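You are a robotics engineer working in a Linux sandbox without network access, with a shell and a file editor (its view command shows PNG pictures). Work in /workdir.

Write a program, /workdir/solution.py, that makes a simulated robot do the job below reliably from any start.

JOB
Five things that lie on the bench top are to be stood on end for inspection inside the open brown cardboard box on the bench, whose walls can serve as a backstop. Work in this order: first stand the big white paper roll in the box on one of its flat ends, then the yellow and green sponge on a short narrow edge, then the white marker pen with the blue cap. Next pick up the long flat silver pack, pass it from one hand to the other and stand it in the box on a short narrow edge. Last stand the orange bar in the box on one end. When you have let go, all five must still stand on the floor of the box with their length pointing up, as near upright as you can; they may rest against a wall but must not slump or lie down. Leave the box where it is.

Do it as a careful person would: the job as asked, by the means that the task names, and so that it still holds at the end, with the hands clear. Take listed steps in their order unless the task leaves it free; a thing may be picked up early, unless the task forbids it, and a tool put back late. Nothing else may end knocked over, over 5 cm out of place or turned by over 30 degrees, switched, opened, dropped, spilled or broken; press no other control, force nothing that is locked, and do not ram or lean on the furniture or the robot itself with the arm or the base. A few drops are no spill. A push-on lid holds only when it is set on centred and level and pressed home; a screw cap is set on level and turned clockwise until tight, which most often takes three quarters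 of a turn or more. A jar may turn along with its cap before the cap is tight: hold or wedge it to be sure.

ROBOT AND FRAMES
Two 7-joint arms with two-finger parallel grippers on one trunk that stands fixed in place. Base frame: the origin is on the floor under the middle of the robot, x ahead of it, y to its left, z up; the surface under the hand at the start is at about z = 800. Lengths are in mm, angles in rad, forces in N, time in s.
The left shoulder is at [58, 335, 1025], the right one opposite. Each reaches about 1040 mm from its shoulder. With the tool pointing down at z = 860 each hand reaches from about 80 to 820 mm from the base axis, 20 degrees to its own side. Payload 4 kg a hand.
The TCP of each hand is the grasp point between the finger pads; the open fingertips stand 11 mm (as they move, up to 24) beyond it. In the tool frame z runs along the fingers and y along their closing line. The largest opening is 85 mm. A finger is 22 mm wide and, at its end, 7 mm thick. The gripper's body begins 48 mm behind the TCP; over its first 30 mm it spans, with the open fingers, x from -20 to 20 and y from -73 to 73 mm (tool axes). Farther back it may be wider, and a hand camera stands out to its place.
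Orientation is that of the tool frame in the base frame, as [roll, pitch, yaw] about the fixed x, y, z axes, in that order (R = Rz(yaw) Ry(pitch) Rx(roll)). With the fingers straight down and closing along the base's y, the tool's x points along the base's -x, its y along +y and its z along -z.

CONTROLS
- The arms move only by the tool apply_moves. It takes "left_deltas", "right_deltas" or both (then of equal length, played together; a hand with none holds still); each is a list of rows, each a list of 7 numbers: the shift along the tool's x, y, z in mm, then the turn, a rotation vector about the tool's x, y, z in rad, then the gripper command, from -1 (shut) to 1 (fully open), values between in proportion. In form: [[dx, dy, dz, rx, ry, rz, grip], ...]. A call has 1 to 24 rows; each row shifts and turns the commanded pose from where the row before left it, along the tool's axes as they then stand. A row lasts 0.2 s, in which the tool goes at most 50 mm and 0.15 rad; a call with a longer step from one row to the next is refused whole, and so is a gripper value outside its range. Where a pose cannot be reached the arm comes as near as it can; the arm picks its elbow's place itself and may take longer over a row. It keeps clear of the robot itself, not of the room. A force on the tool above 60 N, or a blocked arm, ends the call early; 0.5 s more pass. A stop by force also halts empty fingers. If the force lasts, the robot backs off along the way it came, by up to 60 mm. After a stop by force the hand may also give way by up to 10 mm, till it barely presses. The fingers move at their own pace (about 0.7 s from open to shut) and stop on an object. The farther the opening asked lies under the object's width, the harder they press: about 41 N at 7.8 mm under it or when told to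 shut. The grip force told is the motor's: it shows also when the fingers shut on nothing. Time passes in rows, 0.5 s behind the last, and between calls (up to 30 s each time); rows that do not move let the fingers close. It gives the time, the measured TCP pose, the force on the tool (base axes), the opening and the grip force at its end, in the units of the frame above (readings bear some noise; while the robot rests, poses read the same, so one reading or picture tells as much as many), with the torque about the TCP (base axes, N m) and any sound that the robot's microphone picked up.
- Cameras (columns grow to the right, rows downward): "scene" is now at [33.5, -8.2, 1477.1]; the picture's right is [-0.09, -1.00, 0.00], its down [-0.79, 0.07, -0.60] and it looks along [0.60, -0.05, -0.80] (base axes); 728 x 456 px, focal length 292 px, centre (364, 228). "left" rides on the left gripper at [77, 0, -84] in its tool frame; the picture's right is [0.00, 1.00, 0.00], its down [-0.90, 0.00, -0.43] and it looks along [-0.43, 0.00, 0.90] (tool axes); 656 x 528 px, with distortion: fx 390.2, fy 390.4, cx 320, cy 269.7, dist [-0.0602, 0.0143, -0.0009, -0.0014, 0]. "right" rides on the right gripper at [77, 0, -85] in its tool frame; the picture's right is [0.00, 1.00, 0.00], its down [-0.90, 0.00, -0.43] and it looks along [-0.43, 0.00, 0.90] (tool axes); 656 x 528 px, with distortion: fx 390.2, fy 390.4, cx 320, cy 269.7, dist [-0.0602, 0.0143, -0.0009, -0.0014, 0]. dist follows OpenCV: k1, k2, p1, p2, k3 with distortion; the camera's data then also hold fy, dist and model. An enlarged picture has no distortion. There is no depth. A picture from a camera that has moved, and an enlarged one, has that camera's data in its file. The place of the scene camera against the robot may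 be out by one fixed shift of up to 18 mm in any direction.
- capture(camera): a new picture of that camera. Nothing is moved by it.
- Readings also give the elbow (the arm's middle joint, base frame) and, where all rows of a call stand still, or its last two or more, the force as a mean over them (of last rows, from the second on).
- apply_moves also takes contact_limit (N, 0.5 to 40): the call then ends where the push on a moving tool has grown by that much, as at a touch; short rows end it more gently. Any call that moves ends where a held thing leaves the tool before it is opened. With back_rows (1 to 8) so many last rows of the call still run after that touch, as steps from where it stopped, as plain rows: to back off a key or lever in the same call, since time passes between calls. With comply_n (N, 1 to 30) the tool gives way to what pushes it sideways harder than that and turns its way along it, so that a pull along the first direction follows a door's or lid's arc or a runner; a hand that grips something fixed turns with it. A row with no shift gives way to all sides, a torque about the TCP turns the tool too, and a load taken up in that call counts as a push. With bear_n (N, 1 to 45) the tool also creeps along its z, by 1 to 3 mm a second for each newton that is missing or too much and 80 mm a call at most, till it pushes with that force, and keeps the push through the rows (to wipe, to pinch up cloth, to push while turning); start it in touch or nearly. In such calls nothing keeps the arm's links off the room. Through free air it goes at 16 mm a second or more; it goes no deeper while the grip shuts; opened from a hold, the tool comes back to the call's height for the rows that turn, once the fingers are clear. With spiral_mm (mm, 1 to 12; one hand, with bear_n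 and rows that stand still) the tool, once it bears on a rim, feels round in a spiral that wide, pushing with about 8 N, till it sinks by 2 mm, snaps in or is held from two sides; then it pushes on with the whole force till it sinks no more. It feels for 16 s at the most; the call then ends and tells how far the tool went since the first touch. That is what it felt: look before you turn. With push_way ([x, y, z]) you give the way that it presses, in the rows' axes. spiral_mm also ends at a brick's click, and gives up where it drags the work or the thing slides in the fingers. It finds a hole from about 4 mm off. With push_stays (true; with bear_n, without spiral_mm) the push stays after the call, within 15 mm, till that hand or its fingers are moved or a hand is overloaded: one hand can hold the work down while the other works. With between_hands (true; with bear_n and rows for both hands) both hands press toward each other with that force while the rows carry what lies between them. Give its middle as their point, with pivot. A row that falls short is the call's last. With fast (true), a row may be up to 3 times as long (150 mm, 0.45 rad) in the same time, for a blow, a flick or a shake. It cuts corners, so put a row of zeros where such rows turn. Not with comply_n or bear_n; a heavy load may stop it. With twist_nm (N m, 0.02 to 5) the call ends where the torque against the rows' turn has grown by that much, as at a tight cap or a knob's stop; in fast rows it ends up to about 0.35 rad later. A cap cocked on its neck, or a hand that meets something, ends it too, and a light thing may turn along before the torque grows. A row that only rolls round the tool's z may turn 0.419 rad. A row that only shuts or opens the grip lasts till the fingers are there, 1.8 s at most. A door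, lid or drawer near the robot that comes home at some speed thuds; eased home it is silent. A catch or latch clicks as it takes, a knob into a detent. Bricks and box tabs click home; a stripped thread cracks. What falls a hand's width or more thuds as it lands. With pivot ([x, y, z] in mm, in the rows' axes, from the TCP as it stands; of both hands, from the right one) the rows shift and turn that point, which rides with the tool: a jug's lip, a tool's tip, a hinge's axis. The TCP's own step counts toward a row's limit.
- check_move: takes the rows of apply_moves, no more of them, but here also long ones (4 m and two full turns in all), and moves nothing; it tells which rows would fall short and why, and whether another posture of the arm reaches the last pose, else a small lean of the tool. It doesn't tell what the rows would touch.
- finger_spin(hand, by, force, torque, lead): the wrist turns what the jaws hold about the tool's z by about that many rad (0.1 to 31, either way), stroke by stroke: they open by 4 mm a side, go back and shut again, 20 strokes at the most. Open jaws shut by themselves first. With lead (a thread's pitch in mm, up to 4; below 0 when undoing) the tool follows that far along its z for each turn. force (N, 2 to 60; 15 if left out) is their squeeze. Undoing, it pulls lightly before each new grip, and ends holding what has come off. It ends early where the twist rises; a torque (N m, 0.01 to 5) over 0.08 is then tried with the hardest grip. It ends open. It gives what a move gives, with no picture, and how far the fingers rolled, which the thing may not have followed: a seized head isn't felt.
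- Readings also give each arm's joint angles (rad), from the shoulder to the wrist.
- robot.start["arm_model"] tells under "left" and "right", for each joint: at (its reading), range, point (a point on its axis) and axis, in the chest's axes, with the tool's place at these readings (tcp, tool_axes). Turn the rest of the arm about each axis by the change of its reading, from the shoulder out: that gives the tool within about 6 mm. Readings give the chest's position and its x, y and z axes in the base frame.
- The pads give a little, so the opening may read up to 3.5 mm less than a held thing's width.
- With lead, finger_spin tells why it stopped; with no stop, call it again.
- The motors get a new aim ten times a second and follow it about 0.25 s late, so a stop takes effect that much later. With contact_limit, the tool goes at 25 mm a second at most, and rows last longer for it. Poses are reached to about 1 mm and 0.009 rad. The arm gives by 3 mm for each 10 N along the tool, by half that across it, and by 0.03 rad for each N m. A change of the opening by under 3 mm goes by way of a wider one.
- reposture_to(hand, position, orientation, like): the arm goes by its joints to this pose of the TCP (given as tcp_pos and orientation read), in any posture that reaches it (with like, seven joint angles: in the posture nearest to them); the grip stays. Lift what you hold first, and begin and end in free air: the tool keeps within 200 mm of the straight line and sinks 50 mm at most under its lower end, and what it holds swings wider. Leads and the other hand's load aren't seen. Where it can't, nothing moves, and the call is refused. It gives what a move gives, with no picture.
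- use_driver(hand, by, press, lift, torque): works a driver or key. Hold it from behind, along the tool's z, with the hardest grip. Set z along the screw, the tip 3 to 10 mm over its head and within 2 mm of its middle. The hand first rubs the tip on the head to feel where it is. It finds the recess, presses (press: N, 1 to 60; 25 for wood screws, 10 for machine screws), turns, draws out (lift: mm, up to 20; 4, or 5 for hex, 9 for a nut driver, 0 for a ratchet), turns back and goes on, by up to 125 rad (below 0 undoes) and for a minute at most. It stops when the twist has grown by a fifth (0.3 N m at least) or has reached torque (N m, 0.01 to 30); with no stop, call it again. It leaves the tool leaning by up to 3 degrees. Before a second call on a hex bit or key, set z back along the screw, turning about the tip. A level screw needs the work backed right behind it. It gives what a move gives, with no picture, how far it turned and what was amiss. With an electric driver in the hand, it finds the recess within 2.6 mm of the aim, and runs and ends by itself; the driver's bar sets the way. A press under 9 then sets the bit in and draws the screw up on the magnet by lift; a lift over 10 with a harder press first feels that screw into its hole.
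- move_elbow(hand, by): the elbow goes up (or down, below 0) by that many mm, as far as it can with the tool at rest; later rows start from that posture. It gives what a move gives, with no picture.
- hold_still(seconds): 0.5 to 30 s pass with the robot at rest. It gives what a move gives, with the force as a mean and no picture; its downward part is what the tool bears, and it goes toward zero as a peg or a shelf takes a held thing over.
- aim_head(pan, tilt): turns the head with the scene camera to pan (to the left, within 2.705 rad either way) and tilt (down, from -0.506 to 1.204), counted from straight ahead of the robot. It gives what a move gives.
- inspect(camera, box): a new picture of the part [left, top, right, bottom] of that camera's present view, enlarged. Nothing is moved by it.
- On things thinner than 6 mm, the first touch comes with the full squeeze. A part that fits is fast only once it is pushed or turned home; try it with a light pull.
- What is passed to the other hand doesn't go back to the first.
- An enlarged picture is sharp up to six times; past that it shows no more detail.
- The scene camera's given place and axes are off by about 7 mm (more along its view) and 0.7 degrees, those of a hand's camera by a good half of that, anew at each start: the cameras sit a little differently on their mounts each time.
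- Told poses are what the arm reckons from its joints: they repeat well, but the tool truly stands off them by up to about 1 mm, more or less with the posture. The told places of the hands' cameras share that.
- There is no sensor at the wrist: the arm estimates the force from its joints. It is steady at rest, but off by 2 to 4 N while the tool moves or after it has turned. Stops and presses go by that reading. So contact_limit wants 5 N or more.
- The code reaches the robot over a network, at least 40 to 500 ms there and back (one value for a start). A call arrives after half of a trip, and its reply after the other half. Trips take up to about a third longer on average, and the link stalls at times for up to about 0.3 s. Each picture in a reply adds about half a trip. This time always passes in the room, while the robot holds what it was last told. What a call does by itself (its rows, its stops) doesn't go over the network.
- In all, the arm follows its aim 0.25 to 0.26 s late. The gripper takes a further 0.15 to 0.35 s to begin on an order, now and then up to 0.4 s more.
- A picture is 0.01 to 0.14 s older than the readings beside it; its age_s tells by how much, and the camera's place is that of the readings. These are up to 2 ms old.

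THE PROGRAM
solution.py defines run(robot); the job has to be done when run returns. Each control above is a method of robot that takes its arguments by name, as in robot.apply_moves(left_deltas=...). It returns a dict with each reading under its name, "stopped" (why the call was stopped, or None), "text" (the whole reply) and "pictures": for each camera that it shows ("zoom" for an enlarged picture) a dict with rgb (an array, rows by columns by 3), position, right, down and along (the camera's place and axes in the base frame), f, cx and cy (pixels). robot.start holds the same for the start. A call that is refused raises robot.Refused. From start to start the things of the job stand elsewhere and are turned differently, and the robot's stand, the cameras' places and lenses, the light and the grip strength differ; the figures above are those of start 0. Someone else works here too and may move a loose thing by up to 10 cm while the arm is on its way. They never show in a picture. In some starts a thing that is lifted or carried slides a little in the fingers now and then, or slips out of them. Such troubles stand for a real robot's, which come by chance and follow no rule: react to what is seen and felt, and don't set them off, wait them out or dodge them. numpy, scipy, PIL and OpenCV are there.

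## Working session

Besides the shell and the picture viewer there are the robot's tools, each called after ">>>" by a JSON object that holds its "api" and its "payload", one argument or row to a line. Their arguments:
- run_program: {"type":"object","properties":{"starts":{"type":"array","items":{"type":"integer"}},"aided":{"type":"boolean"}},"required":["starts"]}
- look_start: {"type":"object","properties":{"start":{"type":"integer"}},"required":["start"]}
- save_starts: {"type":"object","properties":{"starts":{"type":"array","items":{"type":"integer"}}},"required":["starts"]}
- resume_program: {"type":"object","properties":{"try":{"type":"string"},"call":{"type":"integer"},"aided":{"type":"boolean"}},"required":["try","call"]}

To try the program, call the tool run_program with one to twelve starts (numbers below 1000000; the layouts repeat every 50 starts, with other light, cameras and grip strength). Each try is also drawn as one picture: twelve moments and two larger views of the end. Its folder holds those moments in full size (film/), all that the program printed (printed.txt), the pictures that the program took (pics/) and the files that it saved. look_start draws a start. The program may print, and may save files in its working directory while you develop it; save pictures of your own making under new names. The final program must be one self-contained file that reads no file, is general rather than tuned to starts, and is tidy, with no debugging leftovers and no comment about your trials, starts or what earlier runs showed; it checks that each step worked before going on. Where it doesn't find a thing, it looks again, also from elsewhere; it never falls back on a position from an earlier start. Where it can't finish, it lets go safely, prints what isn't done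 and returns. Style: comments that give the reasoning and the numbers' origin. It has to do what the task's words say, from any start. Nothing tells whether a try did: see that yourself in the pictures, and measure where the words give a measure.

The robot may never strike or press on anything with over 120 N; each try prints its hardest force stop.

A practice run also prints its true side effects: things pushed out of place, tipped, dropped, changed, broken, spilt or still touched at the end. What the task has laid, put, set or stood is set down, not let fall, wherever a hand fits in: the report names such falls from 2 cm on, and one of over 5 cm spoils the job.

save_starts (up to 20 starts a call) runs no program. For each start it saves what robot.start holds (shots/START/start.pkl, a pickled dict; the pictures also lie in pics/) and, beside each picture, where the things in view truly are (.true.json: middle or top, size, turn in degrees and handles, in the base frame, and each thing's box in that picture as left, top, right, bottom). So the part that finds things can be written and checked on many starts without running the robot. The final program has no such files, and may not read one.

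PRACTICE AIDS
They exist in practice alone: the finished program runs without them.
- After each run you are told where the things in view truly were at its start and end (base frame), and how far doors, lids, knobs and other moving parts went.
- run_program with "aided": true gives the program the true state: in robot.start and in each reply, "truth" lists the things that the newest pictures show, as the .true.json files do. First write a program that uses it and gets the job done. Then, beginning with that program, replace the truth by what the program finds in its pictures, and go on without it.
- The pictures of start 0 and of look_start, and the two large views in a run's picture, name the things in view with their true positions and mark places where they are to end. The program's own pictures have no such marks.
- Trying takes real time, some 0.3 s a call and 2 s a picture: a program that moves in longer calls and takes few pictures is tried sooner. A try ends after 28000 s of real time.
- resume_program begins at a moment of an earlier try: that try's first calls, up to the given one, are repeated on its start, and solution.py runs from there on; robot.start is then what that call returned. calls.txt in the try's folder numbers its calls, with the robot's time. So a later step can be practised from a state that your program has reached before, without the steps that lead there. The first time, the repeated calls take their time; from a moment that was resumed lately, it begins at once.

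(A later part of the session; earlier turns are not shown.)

```bash
cd /workdir; ls; wc -l src/*.py; cat src/a_head.py src/b_arm.py
```

```text
__pycache__
dev.py
gv.py
kin.py
lib0.py
mont.py
pics
runs
shots
solution.py
src
start0
t1.py
t2.py
t3.py
tab.py
truth.py
v
  110 src/a_head.py
  164 src/b_arm.py
   95 src/c_things.py
  208 src/d_room.py
  172 src/e_plan.py
  749 total
"""Stand five things on end in an open carton with a two-armed robot.

The plan in short:

* A thing that lies flat is gripped with the hand leaning along its length.  Turned upright,
  it then hangs from a hand that slants over the carton's near wall.  The slant is also what
  lets the arm reach the far side of the carton.
* Roll, sponge and pen have flat ends and stand free.  Pack and bar end in thin crimped seams,
  so they are leant against a wall by a few degrees.
* The five places are chosen together, so that no later hand sweeps an earlier thing.
* A thing that the placing hand cannot grip as it lies is first laid down where it can.  The
  pack goes from hand to hand in the air.

Lengths are in mm and angles in rad.  Poses are 4 x 4 matrices in the base frame.
"""
import itertools
from collections import namedtuple
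from dataclasses import dataclass, field

import cv2
import numpy as np
from scipy.optimize import least_squares
from scipy.spatial.transform import Rotation

HANDS = ("left", "right")
OTHER = {"left": "right", "right": "left"}
X, Y, Z = np.eye(3)
DEG = np.pi / 180

# The bench height is given with the job; the carton's sizes are measured.
BENCH_Z = 800.0
BOX_OUTER = np.array([180.0, 135.0])  # half length and half width
BOX_WALL = 4.0
BOX_INNER = BOX_OUTER - BOX_WALL
FLOOR_Z = BENCH_Z + BOX_WALL
RIM_Z = BENCH_Z + 170.0


class Setback(Exception):
    """A step did not work.  The thing in question is looked for again and tried anew."""


# ------------------------------------------------------------------------------------------
# Poses
# ------------------------------------------------------------------------------------------

def pose(position=(0, 0, 0), axes=np.eye(3)):
    """One pose or a stack of poses, from positions and rotation matrices."""
    position, axes = np.asarray(position, float), np.asarray(axes, float)
    result = np.zeros(np.broadcast_shapes(position.shape[:-1], axes.shape[:-2]) + (4, 4))
    result[..., :3, :3], result[..., :3, 3], result[..., 3, 3] = axes, position, 1
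    return result


def turn(axis, angle):
    """Rotation matrices about a unit axis (Rodrigues' formula), one for each angle."""
    cross = np.cross(np.eye(3), axis)
    angle = np.asarray(angle, float)[..., None, None]
    return np.eye(3) + np.sin(angle) * cross + (1 - np.cos(angle)) * (cross @ cross)


def inverse(frame):
    back = np.swapaxes(frame[..., :3, :3], -1, -2)
    return pose(-(back @ frame[..., :3, 3:])[..., 0], back)


def carry(frame, points):
    """Points given in a frame, expressed in that frame's parent."""
    return points @ np.swapaxes(frame[..., :3, :3], -1, -2) + frame[..., None, :3, 3]


def shifted(frame, offset):
    """The pose moved by an offset along the base axes."""
    return pose(frame[..., :3, 3] + offset, frame[..., :3, :3])


def backed(tool, distance):
    """The tool's pose drawn back along its fingers."""
    return shifted(tool, -distance * tool[..., :3, 2])


def difference(first, second):
    """Distance and angle between two poses."""
    angle = Rotation.from_matrix(first[:3, :3].T @ second[:3, :3]).magnitude()
    return np.linalg.norm(first[:3, 3] - second[:3, 3]), angle


def between(first, second, step, angle_step):
    """Evenly spaced poses on the straight way from the first pose (left out) to the second."""
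    distance, angle = difference(first, second)
    count = int(max(distance / step, angle / angle_step)) + 1
    share = np.arange(1, count + 1)[:, None] / count
    swing = Rotation.from_matrix(first[:3, :3].T @ second[:3, :3]).as_rotvec()
    return pose(first[:3, 3] + share * (second[:3, 3] - first[:3, 3]),
                first[:3, :3] @ Rotation.from_rotvec(share * swing).as_matrix())


def unit(vectors):
    return vectors / np.maximum(np.linalg.norm(vectors, axis=-1, keepdims=True), 1e-9)


def wrapped(angle):
    return (angle + np.pi) % (2 * np.pi) - np.pi


def grid(*ranges):
    """All combinations of the values in the ranges, one to a row."""
    return np.stack(np.meshgrid(*ranges, indexing="ij"), -1).reshape(-1, len(ranges)).astype(float)


# ------------------------------------------------------------------------------------------
# The arms: kinematics and outline
# ------------------------------------------------------------------------------------------

FULL_OPENING = 85.0
JOINT_MARGIN = 0.12  # nearer to a joint's end the robot swings its elbow to get away from it
MAX_STRETCH = 729.0  # shoulder to wrist; the straight arm measures 735 and cannot be steered


def fingertip_reach(opening):
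    """How far the fingertips stand beyond the TCP.

    The fingers swing on 57 mm links; the other numbers fit the given 11 mm (open) and 24 mm.
    """
    return np.sqrt(57.15 ** 2 - (opening / 2 - 5.8) ** 2) - 32.8


def finger_balls(opening):
    """Points (x, y, z, radius 0) on the edges of both fingers, in the tool frame."""
    side = opening / 2 + np.array([0, 13])  # pad and finger are 13 mm thick together
    points = grid([-11, 11], np.r_[side, -side], fingertip_reach(opening) - np.array([0, 13, 26, 38]))
    return np.c_[points, np.zeros(len(points))]


def hand_balls(opening):
    """Balls (x, y, z, radius) that cover the hand behind its fingers, measured from pictures."""
    half, tip = opening / 2, fingertip_reach(opening)
    crank = (55 + opening / 9, -67 - opening * 0.3)
    balls = []
    for side, share in itertools.product((-1, 1), (0, 1 / 3, 2 / 3, 1)):
        y, z = (1 - share) * np.array([half + 22, tip - 48]) + share * np.array(crank)
        balls += [(x, side * y, z, 10) for x in (-5, 5)]  # outer links
        y, z = (1 - share) * np.array([half + 7, tip - 42]) + share * np.array([13, -77])
        balls += [(x, side * y, z, 8) for x in (-13, 13)]  # inner links
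    balls += [(0, y, z, 17) for y, z in ((0, -64), (-24, -86), (24, -86))]  # palm
    balls += [(0, 0, z, 40) for z in range(-135, -250, -16)]  # flange and wrist tube
    balls += [(x, y, -112, 10) for x, y in 29 * turn(Z, np.arange(8) * 45 * DEG)[:, :2, 0]]
    balls += [(-45, y, z, 10) for y in (-16, 0, 16) for z in (-91, -102, -113)]  # block below
    balls += [(79, 0, -99, 22), (52, 0, -118, 10)]  # camera and its stalk
    balls += [(x, y, -152, 17) for x in (45, 62) for y in (-34, -11, 11, 34)]  # white housing
    return np.array(balls, float)


# A rough cover of the open hand, for keeping the arms apart and away from the robot's body.
ROUGH_HAND = np.array([(0, -38, -10, 30), (0, 38, -10, 30), (0, -42, -65, 38), (0, 42, -65, 38),
                       (-10, 0, -115, 52), (75, 0, -102, 28), (40, 0, -152, 58), (0, 0, -205, 45)], float)


class Arm:
    """One arm, built from the model that the robot reports."""

    def __init__(self, start, hand):
        model = start["arm_model"][hand]
        chest = pose(start["chest position"], np.transpose(start["chest axes"]))
        points = carry(chest, np.array(model["point"]))
        axes = unit(np.array(model["axis"]) @ chest[:3, :3].T)
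        tool = chest @ pose(model["tcp"], np.transpose(model["tool_axes"]))
        for i, reading in enumerate(model["at"]):  # turn every joint back to zero
            back = turn(axes[i], -reading)
            undo = pose(points[i] - back @ points[i], back)
            points[i + 1:], axes[i + 1:] = carry(undo, points[i + 1:]), axes[i + 1:] @ back.T
            tool = undo @ tool
        self.points, self.axes, self.tool_at_zero = points, axes, tool
        self.low, self.high = np.transpose(model["range"]) + [[JOINT_MARGIN], [-JOINT_MARGIN]]
        self.signs = np.sign(axes.sum(1))  # at zero each axis is along or against y or z
        self.shoulder = np.array([*points[0, :2], points[1, 2]])
        self.upper, self.fore, self.last = np.diff([*points[[1, 3, 5], 2], tool[2, 3]])

    def chain(self, joints):
        """The tool's pose, and a point on and the direction of each joint's axis."""
        joints = np.asarray(joints, float)
        link = pose(np.zeros(joints.shape[:-1] + (3,)))
        points, axes = [], []
        for i, (point, axis) in enumerate(zip(self.points, self.axes)):
            points.append(link[..., :3, :3] @ point + link[..., :3, 3])
            axes.append(link[..., :3, :3] @ axis)
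            swing = turn(axis, joints[..., i])
            link = link @ pose(point - swing @ point, swing)
        return link @ self.tool_at_zero, np.stack(points, -2), np.stack(axes, -2)

    def tool(self, joints):
        return self.chain(joints)[0]

    def outline(self, joints):
        """The tool's pose, and the centres and radii of balls that cover the arm's links."""
        tool, points, _ = self.chain(joints)
        shoulder, elbow, wrist = (points[..., i:i + 1, :] for i in (1, 3, 5))
        upper = shoulder + np.linspace(0, 1, 7)[:, None] * (elbow - shoulder)
        fore = elbow + np.linspace(0, 1, 7)[1:, None] * (wrist - elbow)
        neck = carry(tool, np.array([[0, 0, -275.0]]))
        radii = np.array([70, 65, 55, 55, 55, 65, 70, 65, 55, 50, 50, 55, 56, 50], float)
        return tool, np.concatenate([upper, fore, neck], -2), radii

    def stretch(self, tool):
        """Distance from the shoulder to the wrist for poses of the tool."""
        return np.linalg.norm(tool[..., :3, 3] - self.last * tool[..., :3, 2] - self.shoulder, axis=-1)

    def postures(self, tools, swivels):
        """Joint angles for poses of the tool, and which of them are within range.

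        There are two postures (wrist bent either way) for each swivel of the elbow from its
        highest place.  The closed form leaves out the links' 6 mm offsets; `settle` adds them.
        """
        reach = (tools[:, :3, 3] - self.last * tools[:, :3, 2] - self.shoulder)[:, None]
        stretch = np.linalg.norm(reach, axis=-1, keepdims=True)
        along = reach / stretch
        side = unit(np.cross(Z, along))
        swivels = np.asarray(swivels, float)[:, None]
        outward = np.cos(swivels) * np.cross(along, side) + np.sin(swivels) * side
        rise = np.arccos(np.clip((self.upper ** 2 + stretch ** 2 - self.fore ** 2)
                                 / (2 * self.upper * stretch), -1, 1))
        bend = np.arccos(np.clip((stretch[..., 0] ** 2 - self.upper ** 2 - self.fore ** 2)
                                 / (2 * self.upper * self.fore), -1, 1))
        upper_z = np.cos(rise) * along + np.sin(rise) * outward
        hinge = np.cross(outward, along)
        upper = np.stack([np.cross(hinge, upper_z), hinge, upper_z], -1)
        wrist = (np.swapaxes(upper @ turn(Y, bend), -1, -2)
                 @ tools[:, None, :3, :3] @ self.tool_at_zero[:3, :3].T)
        first, second = self._ball_joint(upper)
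        prefer_first = abs(first[..., ::2]).sum(-1) <= abs(second[..., ::2]).sum(-1)
        shoulder = np.where(prefer_first[..., None], first, second)
        bend = np.broadcast_to(bend[..., None], shoulder.shape[:-1] + (1,))
        joints = self.signs * np.concatenate(
            [np.concatenate([shoulder, bend, angles], -1) for angles in self._ball_joint(wrist)], 1)
        return joints, self.in_range(joints) & (stretch[..., 0] < MAX_STRETCH)

    @staticmethod
    def _ball_joint(rotation):
        """The two sets of z-y-z angles that give a rotation."""
        angles = np.stack([np.arctan2(rotation[..., 1, 2], rotation[..., 0, 2]),
                           np.arccos(np.clip(rotation[..., 2, 2], -1, 1)),
                           np.arctan2(rotation[..., 2, 1], -rotation[..., 2, 0])], -1)
        return angles, wrapped(angles * [1, -1, 1] + [np.pi, 0, np.pi])

    def in_range(self, joints):
        return ((joints >= self.low) & (joints <= self.high)).all(-1)

    def settle(self, joints, goal, rounds=4):
        """Reach a nearby pose with the least change of the joints, as the robot's rows do."""
        for _ in range(rounds):
            tool, points, axes = self.chain(joints)
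            # Turns count as arcs of 300 mm radius, so that both kinds of error weigh alike.
            jacobian = np.concatenate([np.cross(axes, tool[..., None, :3, 3] - points), 300 * axes], -1)
            twist = np.cross(tool[..., :3, :3], goal[..., :3, :3], axis=-2).sum(-1) / 2
            error = np.concatenate([goal[..., :3, 3] - tool[..., :3, 3], 300 * twist], -1)
            weights = np.linalg.solve(np.swapaxes(jacobian, -1, -2) @ jacobian + 25 * np.eye(6),
                                      error[..., None])
            joints = joints + np.clip((jacobian @ weights)[..., 0], -0.3, 0.3)
        return joints

    def follow(self, joints, goals):
        """The postures along straight moves through the goals, and whether they can be held."""
        path, fine = [joints], self.in_range(joints)
        previous = self.tool(np.reshape(joints, (-1, 7))[0])
        for goal in goals:
            for step in between(previous, goal, 20, 0.1):
                joints = self.settle(joints, step, rounds=2)
                miss = np.linalg.norm(self.tool(joints)[..., :3, 3] - step[:3, 3], axis=-1)
                fine = fine & self.in_range(joints) & (miss < 1.5)
                path.append(joints)
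            previous = goal
        return np.stack(path, -2), fine
```

```bash
cd /workdir; cat src/c_things.py src/d_room.py
```

```text
# ------------------------------------------------------------------------------------------
# The things and the ways to grip them
# ------------------------------------------------------------------------------------------

@dataclass(frozen=True)
class Kind:
    """A thing of the job.  Its own frame has x through its thickness, y across, z lengthwise."""
    name: str
    size: tuple
    ends: tuple  # (1 or -1: which end of z is to be the top, height of the grip over the middle)
    is_round: bool = False
    is_soft: bool = False
    seam: float = 0.0  # length over which a wrapper runs out into its thin crimped end

    @property
    def half(self):
        return np.array(self.size) / 2

    @property
    def girth(self):
        """Radius of the floor space that it takes when it stands."""
        return self.half[1] if self.is_round else np.hypot(*self.half[:2])

    def balls(self):
        """Points (x, y, z, radius 0) on its outline."""
        x, y, z = self.half
        if self.is_round:
            ring = y * turn(Z, np.arange(8) * 45 * DEG)[:, :2, 0]
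        else:
            ring = grid([-x, x], [-y, 0, y])
        points = [(*point, height) for height in np.linspace(self.seam - z, z - self.seam, 6) for point in ring]
        points += [(0, side, end) for side in (-y, 0, y) for end in (-z, z) if self.seam]
        return np.c_[points, np.zeros(len(points))]


# Gripping high up keeps the hand near the carton's rim.  The pen (cap at -z) stands on either
# end, but is always held by its barrel, because the clip on the cap would cock it.
ROLL = Kind("paper roll", (66, 66, 80), ((1, 14), (-1, 14)), is_round=True)
SPONGE = Kind("sponge", (32, 60, 90), ((1, 18), (-1, 18)), is_soft=True)
PEN = Kind("marker pen", (18, 18, 135), ((1, 32), (-1, 2)), is_round=True)
PACK = Kind("silver pack", (20, 49, 166), ((1, 40), (-1, 40)), seam=20)
BAR = Kind("orange bar", (28, 30, 125), ((1, 20), (-1, 20)), seam=24)
ORDER = (ROLL, SPONGE, PEN, PACK, BAR)

SLANTS = np.array([40, 50, 60, 68]) * DEG  # of the hand from the vertical as it stands a thing up
PAD_MIDDLE = 12.0  # the part of the pad that bears lies this far behind the fingertip
TIP_GAP = 3.0  # between the fingertips and the surface that the gripped thing lies against
HALF_TURN = pose(axes=turn(X, np.pi))


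def upright(top):
    """The thing's own frame within a frame whose z points to the end that is to be the top."""
    return np.eye(4) if top > 0 else HALF_TURN


def side_grip(size, slant, height):
    """The tool's pose in a thing's frame.

    The fingers close across y.  They come from the side of +x, at `slant` from the z axis, with
    the camera toward +z, and go as deep as they can without passing the thing's far face.
    """
    sin, cos = np.sin(slant), np.cos(slant)
    corner = PAD_MIDDLE * sin + 11 * abs(cos)
    pad = pose([max(0, corner + TIP_GAP - size[0] / 2), 0, height], np.c_[[-cos, 0, sin], Y, [-sin, 0, -cos]])
    return backed(pad, fingertip_reach(size[1]) - PAD_MIDDLE)


def free_opening(width):
    """An opening that leaves room for a few mm of error on each side of a thing."""
    return min(FULL_OPENING, width + 26)


def release_opening(width):
    return min(FULL_OPENING, width + 16)


# A hand's shape for collision checks: balls in the tool frame, and for each the distance by
# which it may come nearer than the rest to the bench and the carton.
Shape = namedtuple("Shape", "centres radii slack")


def hand_shape(openings, kind=None, in_hand=None):
    """The hand at the given openings, with the thing that it holds, if any.

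    Fingertips are meant to work close to a surface, and a held thing is meant to touch it.
    """
    parts = [(hand_balls(opening), 0) for opening in openings]
    parts += [(finger_balls(opening), 8) for opening in openings]
    if kind:
        balls = kind.balls()
        parts.append((np.c_[carry(in_hand, balls[:, :3]), balls[:, 3]], 12))
    balls = np.unique(np.concatenate([np.c_[part, np.full(len(part), slack)] for part, slack in parts]), axis=0)
    return Shape(balls[:, :3], balls[:, 3], balls[:, 4])


# ------------------------------------------------------------------------------------------
# The room: what there is to keep clear of
# ------------------------------------------------------------------------------------------

CLOSE_GAP = 7.0  # least clearance in slow, straight moves
TRAVEL_GAP = 25.0  # least clearance on the way from one place to the next


def block_distance(excess):
    """Signed distance from a block, given by how much each coordinate exceeds its extent."""
    return np.linalg.norm(np.maximum(excess, 0), axis=-1) + np.minimum(excess.max(-1), 0)


def ball_gap(centres, radii, other_centres, other_radii):
    """Least gap between two sets of balls; either set may be a stack of sets."""
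    squares = ((centres ** 2).sum(-1)[..., :, None] + (other_centres ** 2).sum(-1)[..., None, :]
               - 2 * centres @ np.swapaxes(other_centres, -1, -2))
    return (np.sqrt(np.maximum(squares, 0)) - radii[:, None] - other_radii).min((-1, -2))


@dataclass
class Room:
    arms: dict
    joints: dict
    corner: np.ndarray = None  # the bench top's front left corner
    box: np.ndarray = None  # the carton's pose; its origin is on the bench, x along its length
    things: dict = field(default_factory=dict)  # the poses of the things that no hand holds

    def copy(self, without=None):
        things = {kind: where for kind, where in self.things.items() if kind is not without}
        return Room(self.arms, dict(self.joints), self.corner, self.box, things)

    def in_box(self, point):
        return (abs(carry(inverse(self.box), point[None])[0, :2]) < BOX_OUTER).all()

    def box_distance(self, points):
        """Distance from the bench top and from the carton's floor, walls and flaps."""
        local = carry(inverse(self.box), points)
        outside = np.maximum(abs(local[..., 0]) - BOX_INNER[0], abs(local[..., 1]) - BOX_INNER[1])
        above = points[..., 2] - RIM_Z
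        flap = BOX_WALL + 5 - 0.21 * np.clip(above, -135, 0)  # the flaps hang out at 12 degrees
        walls = block_distance(np.stack([np.maximum(-outside, outside - flap), above], -1))
        return np.minimum(walls, points[..., 2] - np.where(outside < 0, FLOOR_Z, BENCH_Z))

    def furniture_distance(self, points):
        """Distance from the fittings around the work area, which are fixed to the bench."""
        x, y = np.moveaxis(points[..., :2] - self.corner, -1, 0)
        z = points[..., 2]
        shelf = block_distance(np.stack([-x, 50 - y], -1))
        scale = block_distance(np.stack([340 - x, y + 925, z - 935], -1))
        display = block_distance(np.stack([640 - x, y + 950, z - 1250], -1))
        snack = block_distance(np.stack([abs(x - 530) - 72, abs(y + 140) - 55, z - 845], -1))
        outside_box = (abs(carry(inverse(self.box), points)[..., :2]) > BOX_OUTER).any(-1)
        low = np.where(outside_box, np.minimum(scale, snack), np.inf)
        return np.minimum.reduce([shelf, display, low, 830 - x])

    def thing_distance(self, points):
        distance = np.full(points.shape[:-1], np.inf)
        for kind, where in self.things.items():
            local = abs(carry(inverse(where), points))
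            if kind.is_round:
                excess = np.stack([np.hypot(local[..., 0], local[..., 1]), local[..., 2]], -1) - kind.half[1:]
            else:
                excess = local - kind.half
            distance = np.minimum(distance, block_distance(excess))
        return distance

    def hand_gap(self, tools, shape):
        """Clearance of a hand from its surroundings, for each pose of the tool."""
        points = carry(tools, shape.centres)
        distance = np.minimum.reduce([self.box_distance(points) + shape.slack,
                                      self.furniture_distance(points), self.thing_distance(points)])
        return (distance - shape.radii).min(-1)

    def arm_balls(self, hand, joints):
        tool, centres, radii = self.arms[hand].outline(joints)
        return np.concatenate([centres, carry(tool, ROUGH_HAND[:, :3])], -2), np.r_[radii, ROUGH_HAND[:, 3]]

    def link_gap(self, hand, joints):
        """Clearance of an arm's links from the room, and of the whole arm from the robot's body."""
        centres, radii = self.arm_balls(hand, joints)
        count = len(radii) - len(ROUGH_HAND)
        links = centres[..., :count, :]
        room = np.minimum(self.box_distance(links), self.furniture_distance(links)) - radii[:count]
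        head = block_distance(np.stack([np.hypot(centres[..., 0] + 20, centres[..., 1]) - 100,
                                        centres[..., 2] - 1560], -1)) - radii
        base = self.arms[hand].shoulder - np.outer([0, 90, 180, 270], Z)
        return np.minimum.reduce([
            room.min(-1), head.min(-1),
            ball_gap(centres[..., count - 2:, :], radii[count - 2:], links[..., :4, :], radii[:4]),
            ball_gap(centres[..., count - 2:, :], radii[count - 2:], base, np.full(4, 60.0))])

    def gap(self, hand, joints, shape, beside=None):
        """Clearance of an arm in each posture from everything, the other arm included.

        `beside` is the other hand's shape, for the finer check that hands close together need.
        """
        tools = self.arms[hand].tool(joints)
        other = OTHER[hand]
        mine, theirs = self.arm_balls(hand, joints), self.arm_balls(other, self.joints[other])
        if beside is None:
            apart = np.minimum(ball_gap(*mine, *theirs) - 15,
                               ball_gap(carry(tools, shape.centres[::3]), shape.radii[::3], *theirs))
        else:
            links = -len(ROUGH_HAND)
            their_hand = carry(self.arms[other].tool(self.joints[other]), beside.centres)
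            apart = np.minimum.reduce([
                ball_gap(mine[0][..., :links, :], mine[1][:links], *theirs),
                ball_gap(*mine, theirs[0][:links], theirs[1][:links]),
                ball_gap(carry(tools, shape.centres), shape.radii, their_hand, beside.radii)])
        return np.minimum.reduce([self.hand_gap(tools, shape), self.link_gap(hand, joints), apart])


# ------------------------------------------------------------------------------------------
# Planning moves
# ------------------------------------------------------------------------------------------

SWIVELS = np.linspace(-1.2, 1.2, 13)


def posture_for(room, hand, tools, shape, beside=None):
    """The best posture at the first pose from which straight moves pass through the others.

    Returns (cost, joints at the first pose, joints at the last), or None if there is none.
    """
    arm = room.arms[hand]
    joints, fine = arm.postures(np.array(tools), SWIVELS)
    joints = joints[0][fine[0]]
    if not fine.any(1).all():
        return None
    joints = joints[room.link_gap(hand, joints) > CLOSE_GAP]
    if not len(joints):
        return None
    paths, fine = arm.follow(arm.settle(joints, tools[0]), tools[1:])
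    paths = paths[fine]
    if not len(paths):
        return None
    # Best is a short way there, with the joints well inside their range and the elbow up.
    room_left = np.minimum(paths - arm.low, arm.high - paths).min((1, 2))
    link_gap = room.link_gap(hand, paths).min(1)
    costs = (0.5 * abs(paths[:, 0] - room.joints[hand]).max(1) + 0.4 * abs(paths[:, 0, 2])
             + 4 * np.maximum(0, 0.2 - room_left) + np.maximum(0, 45 - link_gap) / 15)
    for best in np.argsort(costs)[:5]:
        gap = room.gap(hand, paths[best], shape, beside).min()
        if gap >= CLOSE_GAP:
            return costs[best] + max(0, 16 - gap) / 8, paths[best, 0], paths[best, -1]
    return None


def route(room, hand, goal, shape, beside=None):
    """Postures that lead to the goal on straight lines in joint space, or None.

    Where the direct line is not free, two trees of postures are grown toward each other.
    """
    arm, start = room.arms[hand], room.joints[hand]
    end_gaps = room.gap(hand, np.array([start, goal]), shape, beside)
    end_places = arm.tool(np.array([start, goal]))[:, :3, 3]
    # A carried thing stays over the bench, where it can be found again should it fall.
    is_carrying = shape.slack.max() > 10
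    limits = (min(room.corner[0] + 40, end_places[:, 0].min() - 5),
              max(room.corner[1] - 40, end_places[:, 1].max() + 5))

    def is_free(first, second):
        count = int(abs(second - first).sum() / 0.06) + 2
        postures = np.linspace(first, second, count)
        for part in (postures[2::5], postures):
            places = arm.tool(part)[:, :3, 3]
            if is_carrying and ((places[:, 0] < limits[0]) | (places[:, 1] > limits[1])).any():
                return False
            away = abs(part[:, None] - [start, goal]).max(-1)  # the ends may be tighter than the way
            needed = np.minimum(TRAVEL_GAP, (end_gaps - 2 + 40 * away).min(-1))
            if (room.gap(hand, part, shape, beside) < needed).any():
                return False
        return True

    if is_free(start, goal):
        return [goal]
    random = np.random.default_rng(0)
    trees = [[[start]], [[goal]]]  # each branch is the list of postures from the tree's root
    for attempt in range(500):
        spread = 0.25 + attempt / 250
        aim = np.clip(start + random.random() * (goal - start) + random.normal(0, spread, 7), arm.low, arm.high)
        if room.gap(hand, aim, shape, beside) < TRAVEL_GAP:
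            continue
        grown = []
        for tree in trees:
            branch = min(tree, key=lambda branch: abs(branch[-1] - aim).max() + 0.2 * len(branch))
            if is_free(branch[-1], aim):
                tree.append(branch + [aim])
                grown.append(tree[-1])
        if len(grown) == 2:
            path = grown[0] + grown[1][-2::-1]
            break
    else:
        return None
    for _ in range(3):  # pull the corners in as far as the room allows
        for i in range(len(path) - 2, 0, -1):
            if is_free(path[i - 1], path[i + 1]):
                del path[i]
                continue
            for joint in range(7):
                trial = path[i].copy()
                trial[joint] += 0.5 * ((path[i - 1][joint] + path[i + 1][joint]) / 2 - trial[joint])
                if is_free(path[i - 1], trial) and is_free(trial, path[i + 1]):
                    path[i] = trial
    return path[1:]
```

```bash
cd /workdir; cat src/e_plan.py; cat t3.py; cat truth.py; cat dev.py; cat solution.py
```

```text
# ------------------------------------------------------------------------------------------
# Planning grips and places
# ------------------------------------------------------------------------------------------

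HOVER = 130.0  # how far from a thing the hand waits and looks before it goes in
LEAN = 3.0 * DEG  # pack and bar are let go at this lean, a little short of the wall
LEAN_GAP = 3.0

# A way to pick a thing up.  `grip` is the tool's pose in the thing's frame, `width` the thing's
# size between the pads, `hover` the offset from the gripping pose to the waiting pose.
Pick = namedtuple("Pick", "cost hand grip width hover joints")

# A place in the carton.  `stand` is the upright thing's pose in the carton's frame and `grip`
# the tool's pose in that; the way in starts `setback` nearer to the robot than straight above.
Spot = namedtuple("Spot", "hand slant height grip stand setback")


def facings(kind, where):
    """Turns of the thing's frame about its length which leave its shape as it is.

    A round thing is taken with x as far up as can be, or from all sides if it stands.
    """
    if not kind.is_round:
        return pose(axes=turn(Z, [0, np.pi]))
    if abs(where[2, 2]) > 0.9:
        return pose(axes=turn(Z, np.arange(12) * 30 * DEG))
    return pose(axes=turn(Z, [np.arctan2(where[2, 1], where[2, 0])]))


def standing_grips(kind, where, slant, height):
    """The grips on a thing as it lies that suit a given slant and height of the standing hand."""
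    grips = [facing @ upright(top) @ side_grip(kind.size, slant, height)
             for top, end_height in kind.ends if end_height == height
             for facing in facings(kind, upright(top) if False else where)]
    return [grip for grip in grips if (where @ grip)[2, 2] < -0.3]


def plan_pick(room, hand, kind, where, grips, width=None):
    """The best of the grips that the hand can take on a thing, or None."""
    room, width = room.copy(without=kind), width or kind.size[1]
    picks = []
    for grip in grips:
        tool = where @ grip
        shape = hand_shape([free_opening(width), width], kind, inverse(grip))
        if room.arms[hand].stretch(tool) > MAX_STRETCH or room.hand_gap(tool, shape) < CLOSE_GAP:
            continue
        for steepness in (0.25, 1.5):  # in along the fingers shows the thing best; steeper needs less room
            hover = HOVER * unit(steepness * Z - tool[:3, 2])
            if room.in_box(where[:3, 3]):
                hover *= max(1, (RIM_Z + 30 - FLOOR_Z) / hover[2])
            found = posture_for(room, hand, [shifted(tool, hover), tool], shape)
            if found:
                picks.append(Pick(found[0] + steepness / 3, hand, grip, width, hover, found[1]))
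                break
    return min(picks, key=lambda pick: pick.cost, default=None)


def way_in(tools, setback):
    """For poses at which a thing is let go: the pose over the rim and the one halfway in.

    Moving along the fingers keeps the hand's distance from the near wall's rim.
    """
    halfway = backed(tools, 60)
    rise = RIM_Z + TRAVEL_GAP - FLOOR_Z - (halfway - tools)[..., 2:3, 3]
    return shifted(halfway, rise * Z - setback * unit(tools[..., :3, 2] * [1, 1, 0])), halfway


def way_samples(tools, setback):
    entry, halfway = way_in(tools, setback)
    return np.stack([tools, (tools + halfway) / 2, halfway]
                    + [halfway + share * (entry - halfway) for share in (0.15, 0.3, 0.5, 0.75, 1)], -3)


def stands(kind, box, shoulder):
    """Upright poses for a thing all over the carton, in the carton's frame; x faces the hand."""
    thickness, width, length = kind.size
    if kind.seam:
        # It rests on its seam and will touch the wall where its body is still at full thickness.
        foot = (length - kind.seam) * np.sin(LEAN) + thickness / 2 + LEAN_GAP
        poses = []
        for quarter in range(4):
            depth, span = BOX_INNER[quarter % 2], BOX_INNER[1 - quarter % 2] - width / 2 - 15
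            feet = grid([foot - depth], np.arange(-span, span, 10), [BOX_WALL])
            poses.append(pose(axes=turn(Z, quarter * np.pi / 2)) @ pose(feet, turn(Y, -LEAN)) @ pose(Z * length / 2))
        return np.concatenate(poses)
    span = BOX_INNER - kind.girth - 12
    x, y, swing = grid(np.linspace(-span[0], span[0], 15), np.linspace(-span[1], span[1], 11),
                       np.arange(-60, 61, 15) * DEG).T
    shoulder = carry(inverse(box), shoulder[None])[0]
    return pose(np.c_[x, y, np.full_like(x, BOX_WALL + length / 2)],
                turn(Z, np.arctan2(shoulder[1] - y, shoulder[0] - x) + swing))


def spot_shape(kind, spot_grip):
    width = kind.size[1]
    return hand_shape([width, release_opening(width)], kind, inverse(spot_grip))


def reachable_spots(room, kind, hand, slant, height, grip):
    """All places where a hand with this grip can stand the thing, each with a cost."""
    arm, shape = room.arms[hand], spot_shape(kind, grip)
    poses = stands(kind, room.box, arm.shoulder)
    tools = room.box @ poses @ grip
    near = arm.stretch(tools) < MAX_STRETCH - 3
    poses, tools = poses[near], tools[near]
    for thinning in (7, 1):  # a quick look at a few of the balls spares most of the work
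        gaps = room.hand_gap(tools, Shape(*(part[::thinning] for part in shape)))
        poses, tools = poses[gaps > CLOSE_GAP + 2], tools[gaps > CLOSE_GAP + 2]
    spots, costs = [], []
    for setback in (0, 60):
        if not len(tools):
            break
        way = way_samples(tools, setback)
        gaps = room.hand_gap(way[:, ::2], shape).min(1)
        link_gaps = np.inf
        for end in (way[:, 0], way[:, -1]):
            joints, fine = arm.postures(end, SWIVELS[2::4])
            link_gaps = np.minimum(link_gaps, np.where(fine, room.link_gap(hand, joints), -1))
        gaps = np.minimum(gaps, link_gaps.max(1))
        stretch = arm.stretch(way).max(1)
        good = (gaps > CLOSE_GAP + 2) & (stretch < MAX_STRETCH - 3)
        spots += [Spot(hand, slant, height, grip, stand, setback) for stand in poses[good]]
        costs += list((np.maximum(0, 20 - gaps) / 5 + np.maximum(0, stretch - 700) / 15)[good])
        poses, tools = poses[~good], tools[~good]
    return spots, costs


def plan_layout(room, options):
    """One place for each thing such that no hand comes near a thing that stands already.

    `options` maps the things, in their order, to (spots, costs).  The last thing has the least
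    choice, so the search runs backward, keeping the best partial layouts.
    """
    beam = [(0.0, {}, np.zeros((0, 4)))]  # cost, chosen spots, balls swept by the later hands
    for kind in reversed(options):
        spots, costs = options[kind]
        if not spots:
            return None
        places, index = np.unique(np.round([spot.stand[:2, 3] for spot in spots]), axis=0, return_inverse=True)
        cells = np.unique(np.round(places / 35), axis=0, return_inverse=True)[1].ravel()[index.ravel()]
        extended = []
        for cost, chosen, swept in beam:
            gaps = standing_gaps(kind, places, swept)
            # The pen falls at the lightest touch, so it gets the most room.
            crowding = np.maximum(0, (40 if kind is PEN else 28) - gaps) ** 2 / 150
            totals = cost + costs + np.where(gaps > CLOSE_GAP + 2, crowding, np.inf)[index.ravel()]
            ranked = np.argsort(totals)
            best_in_cell = ranked[np.sort(np.unique(cells[ranked], return_index=True)[1])]
            extended += [(totals[i], chosen, swept, spots[i])
                         for i in best_in_cell[:6 if chosen else 40] if np.isfinite(totals[i])]
        extended.sort(key=lambda entry: entry[0])
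        beam = [(cost, {kind: spot, **chosen}, np.r_[swept, sweep(kind, spot)])
                for cost, chosen, swept, spot in extended[:60]]
    return (beam[0][1], beam[0][0]) if beam else None


def sweep(kind, spot):
    """Balls (in the carton's frame) that hand and thing pass through below the rim."""
    shape = spot_shape(kind, spot.grip)
    centres = carry(way_samples(spot.stand @ spot.grip, spot.setback), shape.centres)
    balls = np.c_[centres.reshape(-1, 3), np.tile(shape.radii, len(centres))]
    return balls[balls[:, 2] - balls[:, 3] < RIM_Z - BENCH_Z + 20]


def standing_gaps(kind, places, balls):
    """Clearance from the balls of a thing that stands at each of the places."""
    above = balls[:, 2] - BOX_WALL - kind.size[2]
    balls, above = balls[above - balls[:, 3] < 40], above[above - balls[:, 3] < 40]
    beside = np.hypot(places[:, :1] - balls[:, 0], places[:, 1:] - balls[:, 1]) - kind.girth
    return (np.hypot(np.maximum(beside, 0), np.maximum(above, 0)) - balls[:, 3]).min(1, initial=np.inf)


import pickle,sys,time
from lib0 import *
import truth
NAMES={ROLL:'till roll',SPONGE:'sponge',PEN:'marker pen',PACK:'dried fish pack',BAR:'crisp bar'}
def mkroom(s):
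    d=pickle.load(open(f'shots/{s}/start.pkl','rb')); T=truth.load(s); b=truth.boxpose(T)
    arms={h:Arm(d,h) for h in HANDS}
    park=np.array([0,-.45,0,2.1,0,1.49,0])
    room=Room(arms,{h:park for h in HANDS})
    room.box=pose([*b[0],800],turn(Z,b[1]*DEG))
    off=np.array(T['dried fish pack']['centre'][:2])-[470,-150]
    room.corner=np.array([320,490])+off
    for k,n in NAMES.items():
        t=T[n]; y=truth.yawof(t)+(90 if k in(PACK,BAR) else 180); a=turn(Z,y*DEG)@X
        c=np.array(t['centre'],float)
        if k is BAR: c[0]-=15
        room.things[k]=pose(c,np.c_[Z,np.cross(a,Z),a])
    return room
if __name__=='__main__':
  for s in map(int,sys.argv[1:]) if len(sys.argv)>1 else range(50):
    room=mkroom(s); t0=time.time(); opts={}; direct={}
    empty=room.copy(); empty.things={}
    later=room.copy()
    for k in ORDER:
        S,C=[],[]
        for h in HANDS:
            for height in {e[1] for e in k.ends}:
                for sl in SLANTS:
                    sp,c=reachable_spots(empty,k,h,sl,height,side_grip(k.size,sl,height))
                    if not sp: continue
                    p=k is PACK or plan_pick(later,h,k,room.things[k],standing_grips(k,room.things[k],sl,height))
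                    direct[k,h,sl,height]=bool(p)
                    S+=sp;C+=[x+(0 if p else 2) for x in c]
        opts[k]=(S,np.array(C)); later=later.copy(without=k)
    t1=time.time(); L=plan_layout(room,opts)
    print(s,f'{t1-t0:.1f} {time.time()-t1:.1f}',[len(opts[k][0]) for k in ORDER], L and round(L[1],1), L and ' '.join(f"{sp.hand[0]}{sp.slant/DEG:.0f}{'' if direct[k,sp.hand,sp.slant,sp.height] else '*'}({sp.stand[0,3]:.0f},{sp.stand[1,3]:.0f})" for k,sp in L[0].items()),flush=True)
import json,glob,pickle,os,numpy as np
def load(s):
    T={}
    for f in glob.glob(f'/workdir/shots/{s}/pics/*.true.json'):
        for t in json.load(open(f))['things']:
            if t['name'] in T and 'centre' in T[t['name']]: continue
            T[t['name']]=t
    return T
def boxpose(T):
    # from flap pivots: left/right at +-181 along box x, front/back at +-136 along box y
    out=[]
    for k,t in T.items():
        if 'flap' in k:
            a=np.array(t['axis'][:2]);a/=np.linalg.norm(a); p=np.array(t['pivot'][:2]); c=np.array(t['centre'][:2])
            n=np.array([-a[1],a[0]]); 
            if n@(c-p)<0: n=-n
            h=180 if k[:4] in('left','righ') else 135
            yaw=np.degrees(np.arctan2(n[1],n[0]))+(0 if h==180 else 90)
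            out.append((p-n*h,(yaw+90)%180-90))
    t=T.get('stock carton')
    if t: 
        c=t.get('centre',t.get('top')); return np.array(c[:2]),(t['yaw']+90)%180-90
    if not out: return None
    return np.mean([o[0] for o in out],0),out[0][1]
def yawof(t):
    yaw=t.get('yaw')
    if yaw is None:
        c=np.array(t['corners']); e=[c[1]-c[0],c[2]-c[1]]; e=max(e,key=lambda v:np.hypot(*v[:2])); yaw=np.degrees(np.arctan2(e[1],e[0]))
    return yaw
if __name__=='__main__':
  for s in sorted(int(x) for x in os.listdir('shots')):
    T=load(s); d=pickle.load(open(f'shots/{s}/start.pkl','rb'))
    b=boxpose(T)
    o=f'{s:2d} '+(f'{b[0][0]:.0f},{b[0][1]:.0f} y{b[1]:.0f} | ' if b else '-- | ')
    for n in ['till roll','sponge','marker pen','dried fish pack','crisp bar']:
        t=T.get(n)
        if not t: o+=f'{n[:4]} -- | '; continue
        o+=f"{t['centre'][0]:.0f},{t['centre'][1]:.0f} y{yawof(t):.0f} | "
    print(o, ''.join(sorted(k[:1] for k in T if 'flap' in k)), np.round(d['left_tcp_pos']), np.round(d['right_tcp_pos']), d['head pan, tilt'], round(d['pictures']['scene']['f']),round(d['pictures']['left']['f']))
import numpy as np, time, pickle, os
from scipy.spatial.transform import Rotation as Rot
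np.set_printoptions(precision=2,suppress=True,linewidth=200)
def pose(r,h): return np.array(r[h+'_tcp_pos']), Rot.from_euler('xyz',r[h+'_orientation']).as_matrix()
def rows(p0,R0,p1,R1,g,step=40,n=None):
    rv=Rot.from_matrix(R0.T@R1).as_rotvec()
    n=n or int(max(np.linalg.norm(p1-p0)/step,np.linalg.norm(rv)/0.14))+1
    out=[];R=R0
    for i in range(n):
        out.append(list(R.T@(p1-p0)/n)+list(rv/n)+[g]); R=R@Rot.from_rotvec(rv/n).as_matrix()
    return out
def frame(z,x):
    z=np.array(z,float);z/=np.linalg.norm(z);x=np.array(x,float);x-=z*(x@z);x/=np.linalg.norm(x)
    return np.c_[x,np.cross(z,x),z]
class D:
    def __init__(s,robot):
        s.robot=robot; s.r=robot.start; s.g={'left':1,'right':1}
    def show(s,h,tag=''):
        r=s.r; print(tag,h,r['time_s'],r[h+'_tcp_pos'],r[h+'_orientation'],'F',r[h+'_force'],'T',r[h+'_ft_torque'],'w',r[h+'_width'],r[h+'_grasp_force'],r[h+'_joint angles'],r['stopped'],[(k,v) for k,v in r.items() if not k.startswith(('left_','right_','chest','head','time','text','truth','pict','stopped')) and 'allow' not in k])
    def go(s,h,p,R=None,g=None,step=40,**kw):
        if g is not None: s.g[h]=g
        p0,R0=pose(s.r,h); R=R0 if R is None else R
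        rw=rows(p0,R0,np.array(p,float),R,s.g[h],step)
        for i in range(0,len(rw),24):
            s.r=s.robot.apply_moves(**{h+'_deltas':rw[i:i+24]},**kw)
            if s.r['stopped']: break
        s.show(h,f'go {np.array(p)}')
    def grip(s,h,g):
        s.g[h]=g; s.r=s.robot.apply_moves(**{h+'_deltas':[[0]*6+[g]]}); s.show(h,f'grip {g}')
    def truth(s,name,cam='scene'):
        r=s.robot.capture(camera=cam)
        for t in r['truth']:
            if name in t['name']: print('TRUTH',t); return t
import sys; sys.path.insert(0,'/workdir')
from dev import D,frame
import dev
from lib0 import *
def run(robot):
    d=D(robot); A={h:Arm(robot.start,h) for h in HANDS}
    def rep(h,T):
        q,ok=A[h].postures(T[None],np.linspace(-.6,.6,7)); q=q[0][ok[0]]
        q0=np.array(d.r[h+'_joint angles'])
        el=A[h].chain(q)[1][:,3]
        q=q[np.argmin(abs(q-q0).max(1)+(el[:,1]>400)*5+abs(q[:,2]))]; q=A[h].settle(q,T)
        print(q,difference(A[h].tool(q),T))
        n=int(abs(q-q0).max()/0.8)+1
        for i in range(1,n+1):
            qq=q0+(q-q0)*i/n; t=A[h].tool(qq)
            d.r=robot.reposture_to(hand=h,position=list(t[:3,3]),orientation=list(Rotation.from_matrix(t[:3,:3]).as_euler('xyz')),like=list(qq))
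        d.show(h)
    def go(h,T,**k): d.go(h,T[:3,3],T[:3,:3],**k)
    def test(name,c,yaw,dims,th,hh,spot,tilt=0):
        h='left'; a=turn(Z,yaw*DEG)@X
        O=pose([*c,800+dims[0]/2],np.c_[Z,np.cross(a,Z),a])
        s,co=np.sin(th*DEG),np.cos(th*DEG); R=np.c_[[-co,0,s],Y,[-s,0,-co]]
        e=max(0,19-dims[0]/2)
        G=backed(pose([e,0,hh],R),fingertip_reach(dims[1])-12)
        T=O@G
        d.grip(h,min(1,(dims[1]+30)/42.5-1))
        rep(h,shifted(T,Z*130)); go(h,shifted(T,Z*30)); go(h,T,step=10); d.grip(h,-1)
        robot.capture(camera=h)
        go(h,shifted(T,Z*130))
        P=pose([*spot,800+dims[2]/2],turn(Z,150*DEG)@turn(Y,tilt*DEG))@G
        rep(h,shifted(P,Z*100)); robot.capture(camera=h); go(h,shifted(P,Z*8)); go(h,shifted(P,-Z*10),step=2,contact_limit=5)
        print('expected z',P[2,3]); d.truth(name)
        d.grip(h,min(1,(dims[1]+14)/42.5-1)); robot.hold_still(seconds=2); d.truth(name)
        go(h,backed(P,80)); go(h,shifted(backed(P,80),Z*120)); d.truth(name)
    for h in ['right']:
        q=np.array([0,-.45,0,2.1,0,1.49,2.4]); t=A[h].tool(q)
        d.r=robot.reposture_to(hand=h,position=list(t[:3,3]),orientation=list(Rotation.from_matrix(t[:3,:3]).as_euler('xyz')),like=list(q)); d.show(h)
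    test('marker',(435,226),-84,(18,18,135),50,40,(560,-230))
    test('sponge',(508,215),-82,(32,60,90),50,25,(520,-60))
    test('roll',(521,393),-126,(66,66,80),50,15,(540,150))
```

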